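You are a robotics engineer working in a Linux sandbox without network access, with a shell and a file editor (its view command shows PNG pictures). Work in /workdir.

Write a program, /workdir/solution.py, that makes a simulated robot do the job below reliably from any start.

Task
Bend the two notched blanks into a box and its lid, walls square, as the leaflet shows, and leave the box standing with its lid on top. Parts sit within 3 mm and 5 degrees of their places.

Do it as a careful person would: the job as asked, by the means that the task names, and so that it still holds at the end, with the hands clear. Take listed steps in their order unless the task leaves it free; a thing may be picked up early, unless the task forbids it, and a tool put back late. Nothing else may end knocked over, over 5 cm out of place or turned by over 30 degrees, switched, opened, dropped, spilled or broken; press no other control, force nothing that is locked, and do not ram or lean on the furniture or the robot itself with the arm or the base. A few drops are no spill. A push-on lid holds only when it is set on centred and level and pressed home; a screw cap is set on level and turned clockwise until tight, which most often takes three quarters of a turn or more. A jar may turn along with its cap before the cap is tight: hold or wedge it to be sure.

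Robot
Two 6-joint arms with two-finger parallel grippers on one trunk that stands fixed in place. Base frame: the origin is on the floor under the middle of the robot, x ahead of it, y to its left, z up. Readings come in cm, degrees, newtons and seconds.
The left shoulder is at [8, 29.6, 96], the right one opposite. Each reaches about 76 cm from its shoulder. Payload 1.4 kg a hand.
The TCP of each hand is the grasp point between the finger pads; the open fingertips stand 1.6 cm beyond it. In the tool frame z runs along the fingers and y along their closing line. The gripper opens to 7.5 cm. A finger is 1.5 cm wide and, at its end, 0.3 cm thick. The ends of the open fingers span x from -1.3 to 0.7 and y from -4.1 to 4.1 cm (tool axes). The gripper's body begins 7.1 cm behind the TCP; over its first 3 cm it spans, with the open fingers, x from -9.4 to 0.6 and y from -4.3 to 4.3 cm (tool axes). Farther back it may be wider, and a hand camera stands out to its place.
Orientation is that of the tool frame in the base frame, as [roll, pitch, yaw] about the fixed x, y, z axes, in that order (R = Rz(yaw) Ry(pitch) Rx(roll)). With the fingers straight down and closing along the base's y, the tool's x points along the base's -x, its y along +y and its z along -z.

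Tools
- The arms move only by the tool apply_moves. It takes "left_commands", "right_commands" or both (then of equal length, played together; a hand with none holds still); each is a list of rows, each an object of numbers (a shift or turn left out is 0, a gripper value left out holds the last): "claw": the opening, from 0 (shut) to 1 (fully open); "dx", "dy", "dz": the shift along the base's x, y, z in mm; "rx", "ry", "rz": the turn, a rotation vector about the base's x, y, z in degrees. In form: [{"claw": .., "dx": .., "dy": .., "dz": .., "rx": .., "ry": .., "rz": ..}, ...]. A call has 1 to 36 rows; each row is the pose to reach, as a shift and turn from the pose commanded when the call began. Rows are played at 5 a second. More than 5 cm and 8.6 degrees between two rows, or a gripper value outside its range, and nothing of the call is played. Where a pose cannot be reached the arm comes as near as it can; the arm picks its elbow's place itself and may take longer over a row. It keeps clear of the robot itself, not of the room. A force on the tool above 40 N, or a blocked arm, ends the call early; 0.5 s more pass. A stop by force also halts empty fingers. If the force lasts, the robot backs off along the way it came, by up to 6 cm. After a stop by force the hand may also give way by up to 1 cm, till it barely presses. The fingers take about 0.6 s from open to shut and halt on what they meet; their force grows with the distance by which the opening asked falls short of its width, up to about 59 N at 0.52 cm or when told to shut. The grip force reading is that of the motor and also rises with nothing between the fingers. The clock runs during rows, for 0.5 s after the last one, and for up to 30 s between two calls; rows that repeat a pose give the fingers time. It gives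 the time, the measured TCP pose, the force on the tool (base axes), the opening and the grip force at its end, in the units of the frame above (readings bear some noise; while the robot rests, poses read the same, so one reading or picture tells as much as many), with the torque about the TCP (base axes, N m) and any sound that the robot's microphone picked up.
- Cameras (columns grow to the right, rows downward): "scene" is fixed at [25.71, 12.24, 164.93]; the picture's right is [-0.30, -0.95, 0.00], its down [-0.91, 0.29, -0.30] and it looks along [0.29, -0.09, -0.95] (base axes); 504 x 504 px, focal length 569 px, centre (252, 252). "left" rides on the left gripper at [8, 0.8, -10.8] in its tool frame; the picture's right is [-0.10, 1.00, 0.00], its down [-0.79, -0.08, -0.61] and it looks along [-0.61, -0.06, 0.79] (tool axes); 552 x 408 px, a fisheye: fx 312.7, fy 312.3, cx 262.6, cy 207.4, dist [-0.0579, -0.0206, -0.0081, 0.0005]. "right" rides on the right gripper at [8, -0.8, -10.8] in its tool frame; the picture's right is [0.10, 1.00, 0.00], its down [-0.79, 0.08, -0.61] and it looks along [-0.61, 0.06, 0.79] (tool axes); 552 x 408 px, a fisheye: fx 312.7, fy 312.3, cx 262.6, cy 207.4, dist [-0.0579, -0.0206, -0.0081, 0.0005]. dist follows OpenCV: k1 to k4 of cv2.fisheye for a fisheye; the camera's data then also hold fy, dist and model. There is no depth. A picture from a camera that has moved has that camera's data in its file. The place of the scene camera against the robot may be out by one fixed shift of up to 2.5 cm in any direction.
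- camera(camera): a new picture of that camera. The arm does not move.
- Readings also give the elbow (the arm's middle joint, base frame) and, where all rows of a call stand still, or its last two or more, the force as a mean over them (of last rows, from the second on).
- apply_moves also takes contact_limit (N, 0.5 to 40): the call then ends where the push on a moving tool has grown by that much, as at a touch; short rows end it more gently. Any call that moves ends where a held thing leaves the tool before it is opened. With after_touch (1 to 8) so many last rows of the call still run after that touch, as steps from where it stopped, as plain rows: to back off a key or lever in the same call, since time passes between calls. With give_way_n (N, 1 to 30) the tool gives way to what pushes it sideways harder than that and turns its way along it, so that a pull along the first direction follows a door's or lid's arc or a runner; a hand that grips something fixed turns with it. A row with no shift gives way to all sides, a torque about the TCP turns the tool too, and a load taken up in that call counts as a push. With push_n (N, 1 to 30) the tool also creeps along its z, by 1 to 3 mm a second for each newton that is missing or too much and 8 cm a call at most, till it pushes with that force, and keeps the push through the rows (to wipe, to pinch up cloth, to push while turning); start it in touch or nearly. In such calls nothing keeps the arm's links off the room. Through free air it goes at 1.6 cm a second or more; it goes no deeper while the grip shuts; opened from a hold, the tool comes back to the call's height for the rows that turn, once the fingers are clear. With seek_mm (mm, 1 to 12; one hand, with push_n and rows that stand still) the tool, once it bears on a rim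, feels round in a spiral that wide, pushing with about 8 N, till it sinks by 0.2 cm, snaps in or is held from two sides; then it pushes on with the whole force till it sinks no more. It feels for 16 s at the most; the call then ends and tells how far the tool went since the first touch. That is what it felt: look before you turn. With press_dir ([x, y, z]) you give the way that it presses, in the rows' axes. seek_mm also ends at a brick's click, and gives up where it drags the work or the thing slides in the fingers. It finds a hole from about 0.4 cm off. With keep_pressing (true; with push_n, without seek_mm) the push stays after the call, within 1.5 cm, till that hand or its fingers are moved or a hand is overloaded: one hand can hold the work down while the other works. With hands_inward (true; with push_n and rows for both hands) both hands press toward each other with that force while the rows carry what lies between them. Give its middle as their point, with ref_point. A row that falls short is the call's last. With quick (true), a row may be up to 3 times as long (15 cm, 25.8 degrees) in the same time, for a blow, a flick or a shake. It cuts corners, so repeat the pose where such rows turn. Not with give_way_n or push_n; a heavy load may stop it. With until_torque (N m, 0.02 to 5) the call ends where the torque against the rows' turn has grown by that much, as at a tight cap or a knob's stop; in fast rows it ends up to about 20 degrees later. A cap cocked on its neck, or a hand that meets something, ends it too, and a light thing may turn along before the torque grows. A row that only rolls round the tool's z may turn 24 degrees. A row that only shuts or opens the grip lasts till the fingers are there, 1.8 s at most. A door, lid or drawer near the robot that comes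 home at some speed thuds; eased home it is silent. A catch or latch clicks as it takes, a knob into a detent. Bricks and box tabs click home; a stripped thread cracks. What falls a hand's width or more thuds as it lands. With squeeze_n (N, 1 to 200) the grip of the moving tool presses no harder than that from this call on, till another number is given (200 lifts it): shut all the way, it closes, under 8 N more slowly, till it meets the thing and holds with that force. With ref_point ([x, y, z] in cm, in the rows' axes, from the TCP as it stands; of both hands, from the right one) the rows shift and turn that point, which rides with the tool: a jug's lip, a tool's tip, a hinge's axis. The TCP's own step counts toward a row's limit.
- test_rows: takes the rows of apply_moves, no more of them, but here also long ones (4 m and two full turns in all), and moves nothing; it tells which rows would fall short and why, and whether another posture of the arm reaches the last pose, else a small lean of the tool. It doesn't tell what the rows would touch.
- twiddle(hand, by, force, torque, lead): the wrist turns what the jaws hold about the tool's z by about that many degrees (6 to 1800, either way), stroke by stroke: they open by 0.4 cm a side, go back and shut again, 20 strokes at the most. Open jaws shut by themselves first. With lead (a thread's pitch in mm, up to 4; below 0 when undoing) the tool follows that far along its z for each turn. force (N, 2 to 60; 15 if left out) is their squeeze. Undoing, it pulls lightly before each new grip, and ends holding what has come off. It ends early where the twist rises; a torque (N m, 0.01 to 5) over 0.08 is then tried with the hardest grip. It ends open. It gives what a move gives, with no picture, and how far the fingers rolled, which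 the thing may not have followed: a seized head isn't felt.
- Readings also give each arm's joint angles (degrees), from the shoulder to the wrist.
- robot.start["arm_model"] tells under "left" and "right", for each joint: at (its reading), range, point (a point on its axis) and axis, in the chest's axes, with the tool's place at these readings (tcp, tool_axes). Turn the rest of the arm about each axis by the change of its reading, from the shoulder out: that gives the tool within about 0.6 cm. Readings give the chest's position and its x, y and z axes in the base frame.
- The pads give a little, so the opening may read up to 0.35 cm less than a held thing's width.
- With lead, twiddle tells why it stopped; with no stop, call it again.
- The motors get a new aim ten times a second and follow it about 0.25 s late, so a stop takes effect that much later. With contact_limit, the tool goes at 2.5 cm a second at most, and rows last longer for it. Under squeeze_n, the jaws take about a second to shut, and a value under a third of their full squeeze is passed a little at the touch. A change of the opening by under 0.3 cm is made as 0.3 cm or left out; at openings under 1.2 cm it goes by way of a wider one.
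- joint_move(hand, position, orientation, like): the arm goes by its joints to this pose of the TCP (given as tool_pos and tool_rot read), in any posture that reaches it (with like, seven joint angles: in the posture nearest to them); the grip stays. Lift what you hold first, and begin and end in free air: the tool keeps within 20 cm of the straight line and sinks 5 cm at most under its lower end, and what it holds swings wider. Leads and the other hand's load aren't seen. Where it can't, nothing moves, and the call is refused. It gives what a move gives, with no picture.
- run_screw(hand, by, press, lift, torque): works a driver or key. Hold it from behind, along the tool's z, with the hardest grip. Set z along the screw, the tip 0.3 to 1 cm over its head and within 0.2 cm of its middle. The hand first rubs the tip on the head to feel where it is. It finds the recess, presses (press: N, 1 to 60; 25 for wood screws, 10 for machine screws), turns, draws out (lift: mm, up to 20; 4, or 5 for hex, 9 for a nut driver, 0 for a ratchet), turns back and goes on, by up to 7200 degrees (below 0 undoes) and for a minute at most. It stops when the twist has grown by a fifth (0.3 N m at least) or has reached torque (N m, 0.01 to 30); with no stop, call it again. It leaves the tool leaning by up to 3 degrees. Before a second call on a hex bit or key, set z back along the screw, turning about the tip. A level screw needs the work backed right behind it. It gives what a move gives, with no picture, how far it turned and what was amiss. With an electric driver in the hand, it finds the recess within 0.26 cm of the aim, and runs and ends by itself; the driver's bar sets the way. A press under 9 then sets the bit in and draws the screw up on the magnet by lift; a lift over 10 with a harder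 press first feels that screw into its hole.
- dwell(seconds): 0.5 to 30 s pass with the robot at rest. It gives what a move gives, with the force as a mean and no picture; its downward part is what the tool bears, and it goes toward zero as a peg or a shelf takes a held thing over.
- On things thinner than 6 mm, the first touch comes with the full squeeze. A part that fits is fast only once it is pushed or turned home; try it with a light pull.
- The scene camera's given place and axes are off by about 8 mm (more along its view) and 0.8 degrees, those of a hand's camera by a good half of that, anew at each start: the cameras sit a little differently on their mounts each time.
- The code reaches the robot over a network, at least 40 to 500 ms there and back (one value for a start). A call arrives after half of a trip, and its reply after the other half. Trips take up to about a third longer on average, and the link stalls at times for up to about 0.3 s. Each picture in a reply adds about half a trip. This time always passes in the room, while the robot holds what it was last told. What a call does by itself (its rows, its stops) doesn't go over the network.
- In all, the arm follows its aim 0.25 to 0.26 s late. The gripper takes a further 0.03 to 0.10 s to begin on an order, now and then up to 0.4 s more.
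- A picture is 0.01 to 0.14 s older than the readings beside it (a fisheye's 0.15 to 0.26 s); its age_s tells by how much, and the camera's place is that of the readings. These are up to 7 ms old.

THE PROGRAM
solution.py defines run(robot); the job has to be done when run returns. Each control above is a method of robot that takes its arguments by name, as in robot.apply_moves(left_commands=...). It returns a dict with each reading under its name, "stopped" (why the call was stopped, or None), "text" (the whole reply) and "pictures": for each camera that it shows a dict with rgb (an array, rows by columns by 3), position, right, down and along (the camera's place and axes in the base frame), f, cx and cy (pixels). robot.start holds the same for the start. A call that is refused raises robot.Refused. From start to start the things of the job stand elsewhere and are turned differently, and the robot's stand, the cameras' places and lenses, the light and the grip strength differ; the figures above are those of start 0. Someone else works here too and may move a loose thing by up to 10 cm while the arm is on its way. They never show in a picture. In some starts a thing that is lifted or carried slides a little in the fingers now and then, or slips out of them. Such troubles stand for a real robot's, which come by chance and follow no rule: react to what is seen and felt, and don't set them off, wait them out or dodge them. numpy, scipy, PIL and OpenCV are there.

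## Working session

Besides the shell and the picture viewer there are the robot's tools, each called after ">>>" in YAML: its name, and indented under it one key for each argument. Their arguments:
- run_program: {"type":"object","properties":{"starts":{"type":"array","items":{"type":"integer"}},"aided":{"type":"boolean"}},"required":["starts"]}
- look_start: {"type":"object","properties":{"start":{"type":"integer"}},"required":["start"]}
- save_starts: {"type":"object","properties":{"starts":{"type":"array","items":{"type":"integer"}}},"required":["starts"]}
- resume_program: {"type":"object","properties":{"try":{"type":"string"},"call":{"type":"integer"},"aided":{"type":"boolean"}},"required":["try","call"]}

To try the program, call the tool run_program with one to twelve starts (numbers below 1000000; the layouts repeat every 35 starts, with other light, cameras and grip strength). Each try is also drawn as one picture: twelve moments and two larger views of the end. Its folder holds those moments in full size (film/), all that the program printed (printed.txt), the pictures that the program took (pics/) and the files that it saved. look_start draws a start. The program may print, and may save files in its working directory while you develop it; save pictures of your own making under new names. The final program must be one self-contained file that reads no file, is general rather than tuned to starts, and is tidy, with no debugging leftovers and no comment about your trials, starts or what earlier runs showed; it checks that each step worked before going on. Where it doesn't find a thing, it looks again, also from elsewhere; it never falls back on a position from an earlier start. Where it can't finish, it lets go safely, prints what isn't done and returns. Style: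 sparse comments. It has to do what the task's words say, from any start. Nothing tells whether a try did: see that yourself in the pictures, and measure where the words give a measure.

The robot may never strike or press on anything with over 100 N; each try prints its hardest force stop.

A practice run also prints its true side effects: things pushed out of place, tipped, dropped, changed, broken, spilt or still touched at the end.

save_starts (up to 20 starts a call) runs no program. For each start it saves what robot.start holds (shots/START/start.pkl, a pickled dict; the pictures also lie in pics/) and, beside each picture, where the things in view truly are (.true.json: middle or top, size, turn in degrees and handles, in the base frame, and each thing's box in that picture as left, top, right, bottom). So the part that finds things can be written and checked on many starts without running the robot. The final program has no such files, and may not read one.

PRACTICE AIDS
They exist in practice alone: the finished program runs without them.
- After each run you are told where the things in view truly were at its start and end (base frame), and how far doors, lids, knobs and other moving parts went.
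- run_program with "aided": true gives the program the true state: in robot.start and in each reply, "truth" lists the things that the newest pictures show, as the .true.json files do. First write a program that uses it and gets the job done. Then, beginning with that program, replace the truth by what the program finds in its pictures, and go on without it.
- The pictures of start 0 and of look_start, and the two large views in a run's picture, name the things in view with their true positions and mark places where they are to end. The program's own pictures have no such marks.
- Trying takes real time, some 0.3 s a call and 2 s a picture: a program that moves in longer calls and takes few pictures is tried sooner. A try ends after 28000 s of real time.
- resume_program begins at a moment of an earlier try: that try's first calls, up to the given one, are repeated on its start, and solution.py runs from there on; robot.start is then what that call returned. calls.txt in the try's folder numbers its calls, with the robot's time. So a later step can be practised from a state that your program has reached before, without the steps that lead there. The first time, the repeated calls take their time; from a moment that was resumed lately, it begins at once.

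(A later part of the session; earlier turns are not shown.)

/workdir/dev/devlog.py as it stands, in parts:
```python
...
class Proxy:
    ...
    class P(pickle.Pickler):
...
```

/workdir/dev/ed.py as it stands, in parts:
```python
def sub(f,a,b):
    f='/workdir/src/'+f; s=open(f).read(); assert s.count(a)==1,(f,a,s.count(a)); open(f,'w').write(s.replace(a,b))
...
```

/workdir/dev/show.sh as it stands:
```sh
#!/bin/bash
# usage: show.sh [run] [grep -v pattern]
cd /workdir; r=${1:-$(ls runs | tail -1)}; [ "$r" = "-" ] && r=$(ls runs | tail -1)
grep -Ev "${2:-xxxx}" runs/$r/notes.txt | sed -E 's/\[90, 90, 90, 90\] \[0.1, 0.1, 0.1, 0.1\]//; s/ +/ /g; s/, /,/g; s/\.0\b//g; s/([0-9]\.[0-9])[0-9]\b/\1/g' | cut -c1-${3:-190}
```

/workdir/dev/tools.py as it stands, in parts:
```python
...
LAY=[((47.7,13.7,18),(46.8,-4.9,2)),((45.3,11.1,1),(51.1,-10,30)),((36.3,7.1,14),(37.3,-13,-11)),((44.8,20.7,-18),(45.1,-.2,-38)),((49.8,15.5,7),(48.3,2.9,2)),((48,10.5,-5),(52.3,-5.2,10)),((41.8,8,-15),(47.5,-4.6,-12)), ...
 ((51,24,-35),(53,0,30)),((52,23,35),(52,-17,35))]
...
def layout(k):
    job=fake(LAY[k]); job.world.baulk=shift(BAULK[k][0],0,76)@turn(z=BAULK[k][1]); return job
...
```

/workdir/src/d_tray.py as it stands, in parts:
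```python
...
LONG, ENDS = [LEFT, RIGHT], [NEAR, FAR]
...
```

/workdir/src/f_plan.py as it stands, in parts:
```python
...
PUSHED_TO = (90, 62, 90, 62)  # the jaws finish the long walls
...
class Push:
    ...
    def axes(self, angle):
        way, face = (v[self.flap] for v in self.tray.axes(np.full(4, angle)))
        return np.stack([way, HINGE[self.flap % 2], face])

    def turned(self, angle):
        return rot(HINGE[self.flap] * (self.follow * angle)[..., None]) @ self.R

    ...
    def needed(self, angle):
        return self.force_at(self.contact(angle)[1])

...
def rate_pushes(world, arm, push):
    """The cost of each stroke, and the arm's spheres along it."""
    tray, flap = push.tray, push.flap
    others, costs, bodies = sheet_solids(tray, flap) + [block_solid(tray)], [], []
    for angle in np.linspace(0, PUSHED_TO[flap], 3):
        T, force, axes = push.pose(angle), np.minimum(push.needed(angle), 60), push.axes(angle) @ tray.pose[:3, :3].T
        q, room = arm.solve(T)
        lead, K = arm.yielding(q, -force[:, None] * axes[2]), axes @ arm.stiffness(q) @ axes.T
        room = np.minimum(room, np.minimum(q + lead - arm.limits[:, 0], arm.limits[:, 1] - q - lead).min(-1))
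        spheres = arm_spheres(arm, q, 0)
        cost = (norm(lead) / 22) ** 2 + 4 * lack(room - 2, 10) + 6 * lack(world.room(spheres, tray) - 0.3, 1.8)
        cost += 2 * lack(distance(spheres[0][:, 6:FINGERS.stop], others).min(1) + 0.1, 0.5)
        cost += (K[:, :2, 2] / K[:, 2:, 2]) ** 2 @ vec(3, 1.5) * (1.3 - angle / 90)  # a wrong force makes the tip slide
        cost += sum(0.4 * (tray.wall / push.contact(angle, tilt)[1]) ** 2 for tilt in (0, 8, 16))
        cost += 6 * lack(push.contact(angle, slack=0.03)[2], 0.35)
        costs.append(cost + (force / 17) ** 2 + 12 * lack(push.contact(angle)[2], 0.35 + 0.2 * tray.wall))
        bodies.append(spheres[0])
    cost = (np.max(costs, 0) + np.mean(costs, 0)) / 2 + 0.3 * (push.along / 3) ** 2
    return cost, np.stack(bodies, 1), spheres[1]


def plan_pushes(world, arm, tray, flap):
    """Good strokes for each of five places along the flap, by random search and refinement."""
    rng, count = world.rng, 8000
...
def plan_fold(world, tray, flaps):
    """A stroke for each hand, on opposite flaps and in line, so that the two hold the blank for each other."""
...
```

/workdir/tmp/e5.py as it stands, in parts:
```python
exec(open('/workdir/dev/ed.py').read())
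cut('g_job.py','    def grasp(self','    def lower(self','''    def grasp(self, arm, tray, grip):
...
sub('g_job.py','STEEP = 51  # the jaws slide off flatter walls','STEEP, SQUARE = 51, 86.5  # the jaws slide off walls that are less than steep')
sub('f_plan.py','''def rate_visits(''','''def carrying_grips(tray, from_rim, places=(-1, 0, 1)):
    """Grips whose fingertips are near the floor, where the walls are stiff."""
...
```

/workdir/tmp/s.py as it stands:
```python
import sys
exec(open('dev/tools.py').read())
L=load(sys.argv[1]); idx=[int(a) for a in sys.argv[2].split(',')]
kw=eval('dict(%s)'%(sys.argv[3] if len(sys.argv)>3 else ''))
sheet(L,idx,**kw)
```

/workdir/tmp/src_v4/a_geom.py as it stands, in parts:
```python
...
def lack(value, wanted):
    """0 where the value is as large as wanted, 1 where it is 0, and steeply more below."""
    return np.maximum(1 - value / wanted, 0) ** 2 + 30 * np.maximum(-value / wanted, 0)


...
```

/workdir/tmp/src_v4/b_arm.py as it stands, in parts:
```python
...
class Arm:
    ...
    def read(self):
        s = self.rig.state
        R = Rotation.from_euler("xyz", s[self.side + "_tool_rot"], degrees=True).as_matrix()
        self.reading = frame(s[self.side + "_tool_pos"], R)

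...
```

```bash
cd /workdir; cat tmp/t3s.sh; cat tmp/t3.py 2>/dev/null | head -40
```

```text
cd /workdir; python3 tmp/t3.py $1 > tmp/t3b.txt
python3 - <<'F'
import re
for l in open('/workdir/tmp/t3b.txt'):
    if l.startswith('plan'):
        c=re.search(r'\[(.*?)\]',l)[1].split(); m=re.findall(r' m (\S+)',l); n=re.findall(r' N (\S+)',l)
        print('| %s %s g%s m%s,%s N%s'%(c[0],c[1],c[2],m[0],m[1],max(int(x) for v in n for x in v.split('/'))),end=' ')
    elif l.startswith('FAIL'): print('| FAIL',end=' ')
    else: print('\n'+l.split()[0],l.split()[-1],end=' ')
F
exec(open('dev/tools.py').read())
import time
from multiprocessing import Pool
def one(k):
    out=[]
    globals()['note']=lambda *a: out.append(' '.join(f'{x:.1f}' if isinstance(x,float) else str(x) for x in a))
    job=layout(k); w=job.world; t0=time.time()
    for t in w.trays:
        for fl in (LONG,ENDS):
            if fl is LONG and len(sys.argv)>1: t.angles[fl]=90; continue
            try: plan_fold(w,t,fl)
            except Trouble as e: out.append('FAIL '+str(e))
            t.angles[list(fl)]=90
    return f'{k} {LAY[k]} {time.time()-t0:.0f}s\n'+'\n'.join(out)
with Pool(2) as p:
    for r in p.map(one,range(len(LAY))): print(r)
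```

```bash
cd /workdir; cat > tmp/t4.py <<'E'
exec(open('dev/tools.py').read())
from multiprocessing import Pool
def one(k):
    out=[]
    globals()['note']=lambda *a: out.append(a)
    job=layout(k); w=job.world; w.box.angles[:]=90; t=w.lid
    try: P=plan_fold(w,t,LONG)
    except Trouble as e: return f'{k} FAIL'
    s=f'{k} {out[0][2]}'
    for p in P.values():
        n=np.stack([p.axes(a)[2]@p.turned(a) for a in np.linspace(0,62,9)])
        s+=' | d%.2f ny%.2f nx%.1f N%.0f/%.0f'%(np.hypot(np.minimum(n[:,0]+.15,0),n[:,1]).min(),abs(n[:,1]).max(),n[:,0].max(),p.needed(0),p.needed(62))
    return s
with Pool(2) as p:
    for r in p.map(one,range(len(LAY))): print(r)
E
python3 tmp/t4.py > tmp/a.txt
cat > tmp/e1.py <<'E'
exec(open('/workdir/dev/ed.py').read())
sub('f_plan.py',"""    cost = (np.max(costs, 0) + np.mean(costs, 0)) / 2 + 0.3 * (push.along / 3) ** 2
""","""    cost = (np.max(costs, 0) + np.mean(costs, 0)) / 2 + 0.3 * (push.along / 3) ** 2
    # Under a heavy load a fingertip digs in if it stands upright on the sheet or leans far over sideways.
    x, y, _ = np.stack([push.axes(angle)[2] @ push.turned(angle) for angle in np.linspace(0, PUSHED_TO[flap], 9)]).T
    digging = 12 * lack(np.hypot(np.minimum(x + 0.15, 0), y), 0.36) + 60 * np.maximum(abs(y) - 0.4, 0) ** 2
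    cost += digging.max(1) * (tray.torque[flap] > 20 * tray.wall) + 12 * np.maximum(x + 0.05, 0).max(1)
""")
E
python3 tmp/e1.py; python3 tmp/t4.py > tmp/b.txt; paste -d'\n' tmp/a.txt tmp/b.txt
```

```text
0 [6.1 5.  2.7] | d0.04 ny0.39 nx-0.1 N27/30 | d0.01 ny0.17 nx-0.0 N28/28
0 [6.5 6.9 3.1] | d0.41 ny0.43 nx-0.5 N25/29 | d0.30 ny0.37 nx-0.3 N27/31
1 [6.3 6.3 5.2] | d0.07 ny0.35 nx-0.1 N26/30 | d0.30 ny0.40 nx-0.2 N27/30
1 [6.4 6.7 3.9] | d0.49 ny0.37 nx-0.5 N26/31 | d0.33 ny0.34 nx-0.4 N26/30
2 [6.2 5.1 3.1] | d0.01 ny0.62 nx0.1 N25/29 | d0.08 ny0.40 nx-0.1 N29/28
2 [6.5 6.2 3.3] | d0.42 ny0.37 nx-0.5 N26/30 | d0.34 ny0.36 nx-0.4 N27/31
3 [6.1 5.5 3.9] | d0.30 ny0.44 nx-0.3 N27/30 | d0.01 ny0.35 nx-0.1 N25/29
3 [6.5 6.3 3.7] | d0.38 ny0.41 nx-0.4 N26/30 | d0.44 ny0.27 nx-0.6 N26/30
4 [6.  6.1 3.7] | d0.01 ny0.67 nx-0.1 N25/28 | d0.13 ny0.39 nx-0.2 N27/32
4 [7.1 6.2 2.4] | d0.30 ny0.45 nx-0.3 N26/30 | d0.33 ny0.38 nx-0.3 N27/31
5 [6.2 5.8 7.4] | d0.15 ny0.49 nx-0.3 N26/30 | d0.02 ny0.52 nx-0.1 N27/31
5 [6.7 6.7 3.6] | d0.31 ny0.43 nx-0.4 N27/31 | d0.37 ny0.24 nx-0.5 N26/30
6 [6.6 5.6 3. ] | d0.26 ny0.63 nx-0.3 N26/29 | d0.02 ny0.23 nx-0.1 N26/30
6 [6.8 8.4 2.4] | d0.38 ny0.43 nx-0.4 N26/29 | d0.41 ny0.36 nx-0.5 N24/28
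7 [6.2 5.3 2.8] | d0.02 ny0.50 nx-0.0 N27/30 | d0.00 ny0.12 nx-0.1 N29/29
7 [6.5 6.6 3.5] | d0.42 ny0.37 nx-0.5 N26/30 | d0.42 ny0.40 nx-0.5 N26/30
8 [6.4 5.8 4.2] | d0.09 ny0.48 nx-0.1 N27/30 | d0.03 ny0.34 nx-0.1 N25/29
8 [6.8 6.6 3.7] | d0.35 ny0.35 nx-0.5 N26/30 | d0.31 ny0.39 nx-0.3 N27/31
9 [6.1 6.3 3.9] | d0.04 ny0.49 nx-0.2 N26/30 | d0.19 ny0.40 nx-0.2 N27/30
9 [6.7 6.3 3.3] | d0.43 ny0.45 nx-0.5 N26/30 | d0.36 ny0.36 nx-0.3 N26/29
10 [6.2 5.4 3.6] | d0.16 ny0.44 nx-0.2 N26/30 | d0.01 ny0.40 nx0.1 N27/27
10 [6.6 6.4 2.9] | d0.40 ny0.39 nx-0.5 N26/30 | d0.39 ny0.36 nx-0.4 N27/32
11 [6.2 5.9 3.4] | d0.02 ny0.41 nx-0.1 N26/30 | d0.03 ny0.34 nx-0.1 N25/29
11 [6.4 6.4 3.2] | d0.42 ny0.37 nx-0.5 N26/30 | d0.37 ny0.43 nx-0.4 N26/30
12 [6.5 5.8 3.1] | d0.06 ny0.56 nx-0.2 N27/30 | d0.03 ny0.34 nx-0.1 N25/29
12 [7.1 6.6 2.3] | d0.33 ny0.47 nx-0.3 N26/30 | d0.37 ny0.24 nx-0.5 N26/30
13 [6.2 5.8 3.8] | d0.01 ny0.49 nx0.1 N27/29 | d0.02 ny0.30 nx0.1 N28/27
13 [7.1 6.7 3.3] | d0.34 ny0.33 nx-0.5 N31/31 | d0.34 ny0.41 nx-0.4 N27/31
14 [4.9 6.2 2.9] | d0.02 ny0.15 nx-0.1 N27/27 | d0.22 ny0.42 nx-0.3 N27/31
14 [6.4 6.5 4.3] | d0.39 ny0.37 nx-0.4 N27/32 | d0.40 ny0.32 nx-0.5 N26/31
15 [6.2 6.  3.7] | d0.18 ny0.49 nx-0.3 N26/30 | d0.33 ny0.35 nx-0.3 N27/30
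15 [6.6 7.  2.9] | d0.42 ny0.37 nx-0.5 N26/30 | d0.35 ny0.39 nx-0.3 N29/33
16 [6.3 5.5 2.8] | d0.00 ny0.46 nx-0.1 N25/28 | d0.02 ny0.37 nx-0.1 N25/29
16 [6.4 6.4 3.2] | d0.42 ny0.37 nx-0.5 N26/30 | d0.37 ny0.43 nx-0.4 N26/30
17 [6.  5.8 3.2] | d0.02 ny0.42 nx-0.1 N26/30 | d0.02 ny0.31 nx0.1 N28/28
17 [6.7 7.4 5.8] | d0.35 ny0.37 nx-0.4 N26/30 | d0.46 ny0.46 nx-0.5 N25/29
18 [6.6 5.6 3.1] | d0.23 ny0.37 nx-0.2 N27/31 | d0.02 ny0.38 nx-0.1 N30/30
18 [8.2 6.8 2.9] | d0.23 ny0.37 nx-0.2 N27/31 | d0.53 ny0.36 nx-0.6 N26/30
19 [5.8 6.2 5.8] | d0.03 ny0.34 nx-0.1 N27/30 | d0.20 ny0.43 nx-0.2 N26/30
19 [6.6 6.3 2.9] | d0.43 ny0.45 nx-0.5 N26/30 | d0.37 ny0.34 nx-0.3 N27/30
20 [6.  6.5 7.2] | d0.02 ny0.36 nx-0.1 N27/31 | d0.27 ny0.48 nx-0.2 N27/31
20 [6.4 6.4 3.4] | d0.37 ny0.32 nx-0.5 N26/31 | d0.36 ny0.43 nx-0.3 N26/30
21 [6.5 6.6 5.9] | d0.12 ny0.43 nx-0.2 N28/32 | d0.31 ny0.40 nx-0.2 N26/29
21 [7.2 6.7 2.7] | d0.45 ny0.50 nx-0.5 N27/31 | d0.51 ny0.36 nx-0.5 N26/30
```

```bash
cd /workdir; dev/show.sh 044_start5 'see |lift' 190 | awk -F'[][]' '($2>=525 && $2<=548)' | cut -c1-150; echo; dev/show.sh 044_start10 'lift' 190 | awk -F'[][]' '($2>=336 && $2<=375)' | cut -c1-190
```

```text
[527] l at 3.4 r 1.8 hold 0.6 [-0. 0.] F [2. 2. 7.] | [ 5. 89. 33. 90.]
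[527] r at 38.9 r 1.4 hold 0.8 [-0. -0.1] F [-1. -3. 8.] | [4 90.1 39 88.8] [51.1 -11.3 79.1] 85 180 [51.2 -10.3 77.5]
[530] l at 5.6 r 1.8 hold 0.6 [-0. -0.] F [ 1. -2. 15.] | [ 6. 89. 32. 90.]
[530] r at 35.4 r 1.4 hold 0.8 [-0. -0.] F [3. 4. 9.] | [4.1 90.1 39.1 88.8] [51.1 -11.2 79.1] 85 180 [51.2 -10.3 77.5]
[533] l at 4.7 r 1.8 hold 0.6 [-0. 0.] F [ 4. 1. 15.] | [ 6. 89. 32. 90.]
[533] r at 35.4 r 1.4 hold 0.8 [-0.1 0. ] F [ 1. -2. 12.] | [4.2 90.1 41.1 88.8] [51.1 -11.2 79.1] 85 180 [51.2 -10.3 77.5]
[536] l at 5.5 r 1.8 hold 0.6 [-0. 0.] F [ 5. 2. 18.] | [ 6. 89. 32. 90.]
[536] r at 35.4 r 1.5 hold 0.8 [-0. 0.] F [ 0. -1. 12.] | [5.1 90.1 45.1 88.8] [51.1 -11.2 79.1] 85 180 [51.2 -10.3 77.5]
[539] l at 12.5 r 1.8 hold 0.6 [-0. 0.] F [ 1. -1. 19.] | [13. 89. 31. 90.]
[539] r at 51.4 r 1.5 hold 1.0 [-0. -0.1] F [-3. -1. 11.] | [12.6 90.1 48.2 88.8] [51.1 -11.1 79.1] 85 179 [51.2 -10.3 77.5]
[542] l at 22.5 r 1.6 hold 0.6 [-0. 0.] F [ 1. -1. 19.] | [23. 89. 49. 90.]
[542] r at 57.3 r 1.5 hold 1.0 [ 0. -0.1] F [-1. -0. 7.] | [24.3 90.1 49.1 88.8] [51.1 -11 79.2] 85 179 [51.2 -10.3 77.5]
[545] l at 31.1 r 1.6 hold 0.6 [-0. 0.1] F [ 3. 3. 19.] | [32. 89. 49. 90.]
[545] r at 57.0 r 1.5 hold 0.8 [ 0. -0.1] F [ 1. -0. 6.] | [33.7 90.1 49.2 88.8] [51.2 -10.9 79.2] 85 179 [51.2 -10.3 77.5]
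[548] l at 60.9 r 1.5 hold 1.0 [-0.1 0.1] F [-2. -2. 13.] | [62. 89. 85. 90.]
[548] r at 55.8 r 1.4 hold 0.9 [-0.1 -0.1] F [-0. 1. 5.] | [62.3 90.1 49.7 88.8] [51.2 -10.3 79] 85 180 [51.2 -10.3 77.5]

[343] see r box 100 160 chi 0 [1,-0.2,0.5,-0.1,0.1,-0] [90,90,89,90]
[343] picked 2.1 1.6 [ 2.2 1.5 -1.1] 
[343] cheapest set the box down 1.6
[343] cheapest turn the box over 5.8
[343] turn right [42.6 6.1 91.4] [46. 16. 75.8] 90.0
[345] see r box 98 160 chi 1 [-0.1,0.5,0.3,-0.1,-0.1,0.1] [90,90,89,90]
[348] see l box 64 61 chi 5 [0.2,-0.1,0.1,0.1,0.3,-0.3] [90,90,89,90]
[350] see l box 54 54 chi 7 [0.2,-0.2,-0,0.1,0.1,-0] [90,90,89,90]
[352] see l box 79 77 chi 3 [0.2,-0.5,-1,0.2,0.2,0] [90,90,89,90]
[354] see l box 38 38 chi 9 [-0,0.2,1.7,0.1,-0.2,-0] [90,90,89,90]
[354] TROUBLE lost sight of the box | 
[359] see l lid 96 279 chi 1 [-0.1,-0.1,0.4,-0,-0.1,0.1] [90,89,91,89]
[361] see l lid 97 282 chi 1 [-0.1,0.1,-0.4,-0.2,-0.1,0] [90,89,91,89]
[361] box [ 30.6 -35.7 94.9] 0.0 [90. 90. 89. 90.]
[361] lid [ 44.4 -15.4 78.8 ] -6.3 [90. 89. 91. 89.]
[361] lid on? -19.7 0.5 
[361] cheapest set the box down 1.5
[361] cheapest turn the box over 5.6
[361] turn right [48.5 8.4 92.6] [46. 16. 75.8] 75.0
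[364] see r box 85 136 chi 1 [-0.1,-0.8,0.3,-0.1,-0.1,-0.2] [90,90,89,90]
[366] see l box 69 69 chi 6 [0,-0.2,0,0.3,-0.3,-0] [90,90,89,90]
[368] see l box 66 66 chi 2 [-0.1,0.3,0.2,-0,-0.1,0] [90,90,89,90]
[371] grasp 541 15.2 [-0.2 0.2 0.7] 
[375] see l box 100 71 chi 0 [0,0.7,0.3,0.2,-0.2,0.2] [90,90,89,90]
```

```bash
cd /workdir; python3 tmp/s.py 044_start10 348,354,366 "k=1,cols=3"
```

```text
(no output)
```

View /workdir/tmp/m.png

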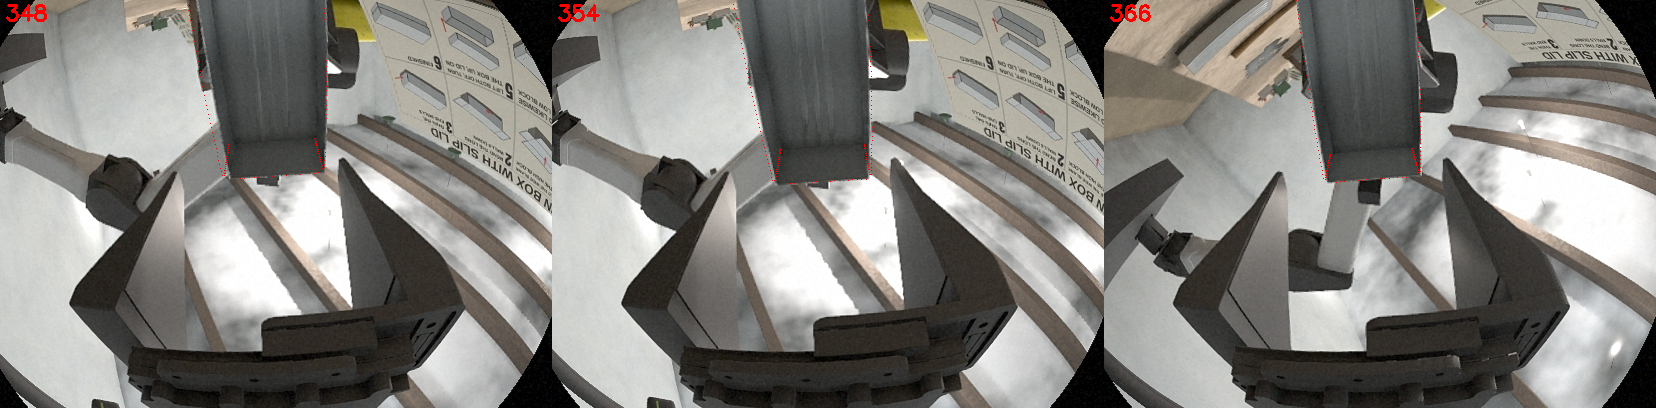

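```bash
cd /workdir; dev/show.sh 044_start17 'see |lift| l at|home \[' 190 | awk -F'[][]' '($2>=205 && $2<=400)' | cut -c1-165
```

```text
[207] r at 9.2 r 1.9 hold 0.6 [ 0.1 -0.1] F [ 0. -1. 25.] | [0 20.9 0 5] [31.3 -12.3 79] -39 180 [31.3 -12.3 77.5]
[210] r at 15.7 r 1.8 hold 0.6 [ 0.1 -0.1] F [ 3. -2. 24.] | [0 37.9 0 13.4] [31.2 -12.3 79] -39 180 [31.3 -12.3 77.5]
[213] r at 29.0 r 1.8 hold 0.6 [ 0.1 -0.1] F [ 1. -1. 25.] | [0 41.3 0 22.3] [31.2 -12.3 79] -39 180 [31.3 -12.3 77.5]
[216] r at 33.1 r 1.9 hold 0.6 [ 0.1 -0.1] F [ 5. -1. 24.] | [0 49 0 28.2] [31.2 -12.4 79] -39 180 [31.3 -12.3 77.5]
[219] r at 35.3 r 1.8 hold 0.6 [ 0.1 -0.1] F [ 7. 1. 26.] | [0 49.1 0 35.9] [31.3 -12.4 79] -39 180 [31.3 -12.3 77.5]
[222] r at 41.8 r 1.8 hold 0.7 [ 0. -0.1] F [ 6. 2. 29.] | [0 49.2 0 45.7] [31.3 -12.4 79] -39 180 [31.3 -12.3 77.5]
[225] r at 54.1 r 1.8 hold 0.8 [ 0. -0.1] F [ 4. 1. 30.] | [0 51.4 0 57.1] [31.3 -12.4 79] -39 180 [31.3 -12.3 77.5]
[228] r at 54.7 r 1.8 hold 0.8 [ 0. -0.1] F [ 8. 1. 27.] | [0 51.5 0 57.3] [31.3 -12.4 79] -39 180 [31.3 -12.3 77.5]
[231] r at 54.9 r 1.8 hold 0.8 [ 0. -0.1] F [ 8. 4. 28.] | [0 51.7 0 57.5] [31.3 -12.4 79] -39 180 [31.3 -12.3 77.5]
[234] r at 54.4 r 1.8 hold 0.8 [ 0. -0.1] F [ 8. 6. 28.] | [0 51.8 0 57.6] [31.4 -12.4 79] -39 180 [31.3 -12.3 77.5]
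[237] r at 54.8 r 1.8 hold 0.8 [ 0. -0.1] F [11. 5. 26.] | [0 51.9 0 57.7] [31.4 -12.4 79] -39 180 [31.3 -12.3 77.5]
[238] bent False [0 52 0 57.7] [31.3 -12.4 79] -39 180 [31.3 -12.3 77.5] [ 0. 42. -0. 55.] [ 0.8 -0.6] [-0.0 0.0]
[248] plan lid [6.1 6.3 4.3] 1 [-12.4,-14.3,6,0.3,1.7,0] N 27/31 m 30 3 [8.6,-3.9,-35.2,0.3,1.8,0] N 26/29 m 30
[266] r at 56.2 r 1.4 hold 0.9 [-0.3 -0.1] F [ 5. 3. 15.] | [0 52 0 57.8] [31.3 -12.4 79] -39 180 [31.3 -12.3 77.5]
[269] r at 56.6 r 1.4 hold 0.9 [-0.3 -0.1] F [-1. -0. 33.] | [0 52.2 0 57.9] [31.3 -12.4 79] -39 180 [31.3 -12.3 77.5]
[272] r at 62.0 r 1.4 hold 0.9 [-0.3 -0.1] F [-3. 0. 33.] | [0 54 0 61.9] [31.3 -12.4 79] -39 180 [31.3 -12.3 77.5]
[275] r at 65.1 r 1.4 hold 0.9 [-0.3 -0.1] F [-4. -1. 26.] | [0 61.6 0 65.1] [31.3 -12.4 79] -39 180 [31.3 -12.3 77.5]
[278] r at 66.9 r 1.8 hold 0.5 [ 0.1 -0. ] F [-3. 0. 23.] | [0 66.1 0 66.5] [31.3 -12.4 79] -39 180 [31.3 -12.3 77.5]
[279] bent True [0 66.1 0 66.6] [31.3 -12.4 79] -39 180 [31.3 -12.3 77.5] [-0. 59. -0. 67.] [ 0. -0.2] [0.4 0.1]
[279] cheapest reach the lid 0.0
[293] bear True 1.7 -1.9 [64.2 66.9] [ 0.9 -0.1 5.8] [0 66.1 0 66.6] [31.3 -12.4 79] -39 180 [31.3 -12.3 77.5]
[294] bear+ [ 1.7 -3.3 26.4] [0 66.2 0 66.6] [31.3 -12.4 79] -39 180 [31.3 -12.3 77.5]
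[295] squeezed 573 51.9 [-0.7 -1.0 6.6] [0 85.5 0 97.8] [31.3 -12.4 79.3] -39 175 [31.3 -12.3 77.5]
[298] cheapest turn the block of the lid 0.5
[298] slew right lid 1.5 -40.1 0.0 0.4
[306] grasp 585 24.9 [-0.1 0.1 0.1] [0 85.4 0 97.5] [31.3 -12.4 79.3] -39 175 [31.3 -12.3 77.5]
[310] slewed [ 0.0 0.6 -0.0 -0.0 -0.0 0.1 ] [-1.0 -0.4 0.4] 5.8 [ 32.8 -11.3] [0 85.3 0 97.3] [32.5 -11.2 79.4] -39 175 [32.4 -11.1 77.5]
[313] slewed [ 0.4 0.4 3.9 -0.0 0.4 0.1] [0.1 2.4 3.3] 5.8 [ 33.2 -11.2] [0 85.2 0 97.1] [32.6 -11 79.4] -75 174 [32.6 -10.9 77.5]
[316] slewn [ 33.1 -10.6 79. ] -75.9 [0 85.2 0 97.1] [32.6 -11 79.4] -75 174 [32.6 -10.9 77.5]
[316] plan lid [ 3.8 3.4 13.2] 2 [27.3,-12.6,89.2,0.3,1.7,0] N 11/12 m 24 0 [15,17.6,76.3,0.3,1.7,0] N 11/12 m 30
[335] r at -5.0 r 1.4 hold 1.0 [-0.4 0.4] F [1. 1. 9.] | [0.1 85.1 0 97] [32.6 -11 79.3] -75 177 [32.6 -10.9 77.5]
[336] bent False [0.1 85.1 0 96.9] [32.6 -11 79.3] -75 176 [32.6 -10.9 77.5] [ 0. 90. 0. 92.] [-0.3 0.3] [ 0.1 -0.1]
[346] plan lid [3.8 3.4 9.1] 2 [7.5,-1.2,-87.4,0.5,1.8,0] N 13/12 m 30 0 [15.8,16.1,77.3,0.4,1.7,0] N 11/13 m 30
[363] r at -1.8 r 1.7 hold 0.7 [-0. 0.1] F [-0. 1. 5.] | [0.2 85.1 1.3 96.8] [32.5 -10.9 79.1] -75 178 [32.6 -10.9 77.5]
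[366] r at 2.4 r 1.7 hold 0.7 [-0. 0.1] F [ 1. -1. 11.] | [6.9 85.1 2.8 96.4] [32.5 -10.9 79.1] -75 178 [32.6 -10.9 77.5]
[369] r at 16.5 r 1.7 hold 0.7 [-0.1 0.1] F [ 0. 1. 12.] | [18.8 85.1 10.5 95.8] [32.5 -10.9 79.1] -75 179 [32.6 -10.9 77.5]
[372] r at 23.4 r 1.7 hold 0.7 [-0.1 0.1] F [ 1. -0. 12.] | [26.5 85.1 17.7 95.5] [32.5 -10.9 79.1] -75 179 [32.6 -10.9 77.5]
[375] r at 39.8 r 1.4 hold 0.8 [-0.1 0.2] F [-1. 1. 13.] | [39.4 85.1 27.3 95.2] [32.5 -10.9 79] -75 179 [32.6 -10.9 77.5]
[378] r at 43.8 r 1.4 hold 0.8 [-0.1 0.2] F [-0. -0. 13.] | [44.1 85.1 36.6 95.1] [32.5 -10.9 79] -75 179 [32.6 -10.9 77.5]
[381] r at 40.1 r 1.5 hold 0.7 [-0. -0.] F [ 3. 1. 13.] | [49.5 85.1 44.8 95] [32.5 -11 79.1] -75 179 [32.6 -10.9 77.5]
[384] r at 57.5 r 1.4 hold 0.8 [-0.1 0.2] F [-0. 2. 13.] | [59.6 85.1 46 94.9] [32.5 -11 79.1] -75 179 [32.6 -10.9 77.5]
[387] r at 68.8 r 1.5 hold 0.8 [-0. 0.2] F [-1. -0. 13.] | [66 85.1 57.6 94.8] [32.5 -11 79.1] -75 179 [32.6 -10.9 77.5]
[390] r at 76.0 r 1.5 hold 0.8 [-0. -0.2] F [-1. 1. 12.] | [76.8 85.1 76.7 94.7] [32.6 -11 79.1] -75 179 [32.6 -10.9 77.5]
[396] r at 85.4 r 1.4 hold 0.9 [-0.1 -0.4] F [ 1. 1. 17.] | [91.8 85.1 90.5 94.6] [32.6 -11 79.1] -75 178 [32.6 -10.9 77.5]
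[397] bent True [91.8 85.1 90.6 94.6] [32.6 -11 79.2] -75 178 [32.6 -10.9 77.5] [91. 86. 91. 92.] [ 0.7 -0.0] [ 0. -0.2]
```

```bash
cd /workdir; for r in 037_start8 037_start9 037_start3 037_start6 044_start5 044_start4 044_start10 044_start12 044_start17 044_start18; do dev/show.sh $r xxx 200 | grep -E 'bear|squeezed' | sed -E 's/\[[0-9.]+ -?[0-9.]+ ([0-9.]+)\] -?[0-9]+ ([0-9]+) \[.*/z\1 t\2/; s/\[0 ([0-9.]+) 0 ([0-9.]+)\]/\1|\2/; s/^\[[0-9]+\] //' | tr '\n' ';' | sed -E 's/bear (True|False)/\1/g; s/\[ ?-?[0-9.]+ -?[0-9.]+ (-?[0-9.]+) ?\]/F\1/g; s/z79 t180//g; s/ +/ /g'; echo; done
```

```text
True 2.1 -2.3 [64.0 67.4] F9.4 ;bear+ F16.1 ;squeezed 538 53.2 F12.9 ;True 1.7 -0.8 [56.6 38.7] F7.2 56.5|38.6 z79.1 t179;bear+ F11.6 56.5|38.6 z79.1 t179;squeezed 0 41.7 F18.8 56.5|38.6 ;True 1.7 -0.8 [56.7 40.4 ] F5.4 56.5|38.6 ;bear+ F10.6 56.6|38.6 ;squeezed 0 41.7 F19.0 56.6|39.5 ;True 1.7 -0.8 [55.1 39.9] F6.4 56.6|39.5 z79.1 t180;bear+ F10.1 56.6|39.5 ;squeezed 0 37.9 F16.2 56.6|40.8 ;True 1.7 -1.7 [64.9 62.8] F5.3 66.2|63.6 ;bear+ F12.1 66.2|63.6 ;squeezed 581 53.8 F4.8 88.5|93.7 z79.1 t178;
True 2.1 -1.9 [61.3 60.9] F5.1 ;bear+ F9.8 ;squeezed 542 48.9 F8.0 ;True 1.7 -1.5 [55.7 63.0] F8.1 55.6|63.3 ;bear+ F12.9 55.7|63.3 ;squeezed 592 49.2 F12.0 88.7|87.5 ;
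True 2.1 -2.1 [63.3 62.5] F5.2 ;bear+ F10.6 ;squeezed 538 54.1 F10.1 ;True 1.7 -1.6 [64.4 56.4] F8.0 65.9|57.6 z79.1 t180;bear+ F12.4 65.9|57.7 ;squeezed 589 53.8 F12.4 89|88.9 ;
True 2.1 -2.0 [64.3 58.6] F11. 64|59.7 z80.4 t180;bear+ F17.9 64|59.7 z80.4 t180;squeezed 541 53.3 F14.2 89.1|91.2 z80.4 t180;True 1.7 -1.1 [63.3 45.7] F6.7 64.4|45.7 z79.1 t180;bear+ F10.2 64.4|45.7 ;squeezed 0 40.5 F19.3 64.5|52 ;True 1.7 -1.3 [74.4 51.2] F8.2 64.5|52 ;bear+ F15.2 64.5|52 ;squeezed 590 53.0 F12.5 86.8|90.1 ;
True 2.1 -2.3 [59.0 72.8] F6.3 ;bear+ F18.3 ;squeezed 537 58.5 F16.2 ;True 1.7 -1.5 [70.6 53.1 ] F5.4 71.7|52.6 z79.2 t177;bear+ F17.3 71.7|52.7 z79.1 t178;squeezed 589 57.3 F15.8 89.7|88.5 ;
True 2.1 -2.1 [66.8 59.5 ] F7.2 ;bear+ F16.4 ;squeezed 532 58.5 F6.3 ;True 1.7 -0.6 [72.4 73.3] F5.2 74.6|46.6 z79.4 t154;bear+ F16.3 74.6|46.6 z79.4 t154;squeezed 604 59.1 F17.9 74.6|45.1 z80.7 t122;True 1.7 -1.0 [74.0 71.4] F5.4 74.6|45.1 z79.1 t179;bear+ F17.4 74.6|45.2 z79.1 t180;squeezed 589 57.7 F15.9 87.8|89.2 ;
True 2.1 -2.4 [63.7 67.6] F6.0 63.7|67.8 z80.4 t180;bear+ F17.4 63.8|67.9 z80.4 t180;squeezed 538 54.9 F15.2 90.8|90 z80.4 t180;True 1.7 -1.3 [60.2 56.4] F9.0 61.2|57.7 ;bear+ F20.4 61.2|57.8 ;squeezed 587 55.9 F17.1 88|89.7 ;
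True 2.1 -1.9 [59.4 63.7] F5.2 ;bear+ F14.5 ;squeezed 540 50.5 F11.8 ;False 1.7 -1.9 [64.9 65.7] F3.9 65.8|66.2 ;True 1.1 -1.4 [64.9 65.7] F7.8 65.8|66.2 ;bear+ F16.5 65.8|66.2 ;squeezed 590 49.8 F15.7 88|89.1 ;
True 2.1 -2.0 [67.0 59.1] F6.3 66.6|60 z80.4 t180;bear+ F21.1 66.6|60.1 z80.4 t180;squeezed 538 51.3 F16.7 89.9|91.6 z80.4 t180;True 1.7 -1.9 [64.2 66.9] F5.8 66.1|66.6 ;bear+ F26.4 66.2|66.6 ;squeezed 573 51.9 F6.6 85.5|97.8 z79.3 t175;False 1.7 -2.2 [86.4 91.9] F0.9 [91.8 85.1 90.6 94.6] z79.2 t178;False 1.1 -2.0 [86.4 91.9] F1.0 [91.8 85.1 90.6 94.6] z79.2 t178;False 0.7 -1.8 [86.4 91.9] F1.2 [91.7 85.1 90.6 94.6] z79.2 t178;bear+ F0.5 [91.7 85.1 90.6 94.6] z79.2 t178;squeezed 585 52.2 F1.8 [91.7 88.2 90.6 94.6] z79.2 t178;
True 2.1 -1.8 [62.6 58.1] F8.9 62.8|59.2 z80.4 t180;bear+ F20.7 62.8|59.2 z80.4 t180;squeezed 539 56.5 F18.1 89.7|91.4 z80.4 t180;True 1.7 -1.7 [63.0 64.9] F6.2 63.4|67.1 ;bear+ F17.1 63.4|67.2 ;squeezed 587 55.7 F14.6 89.7|89.4 ;
```

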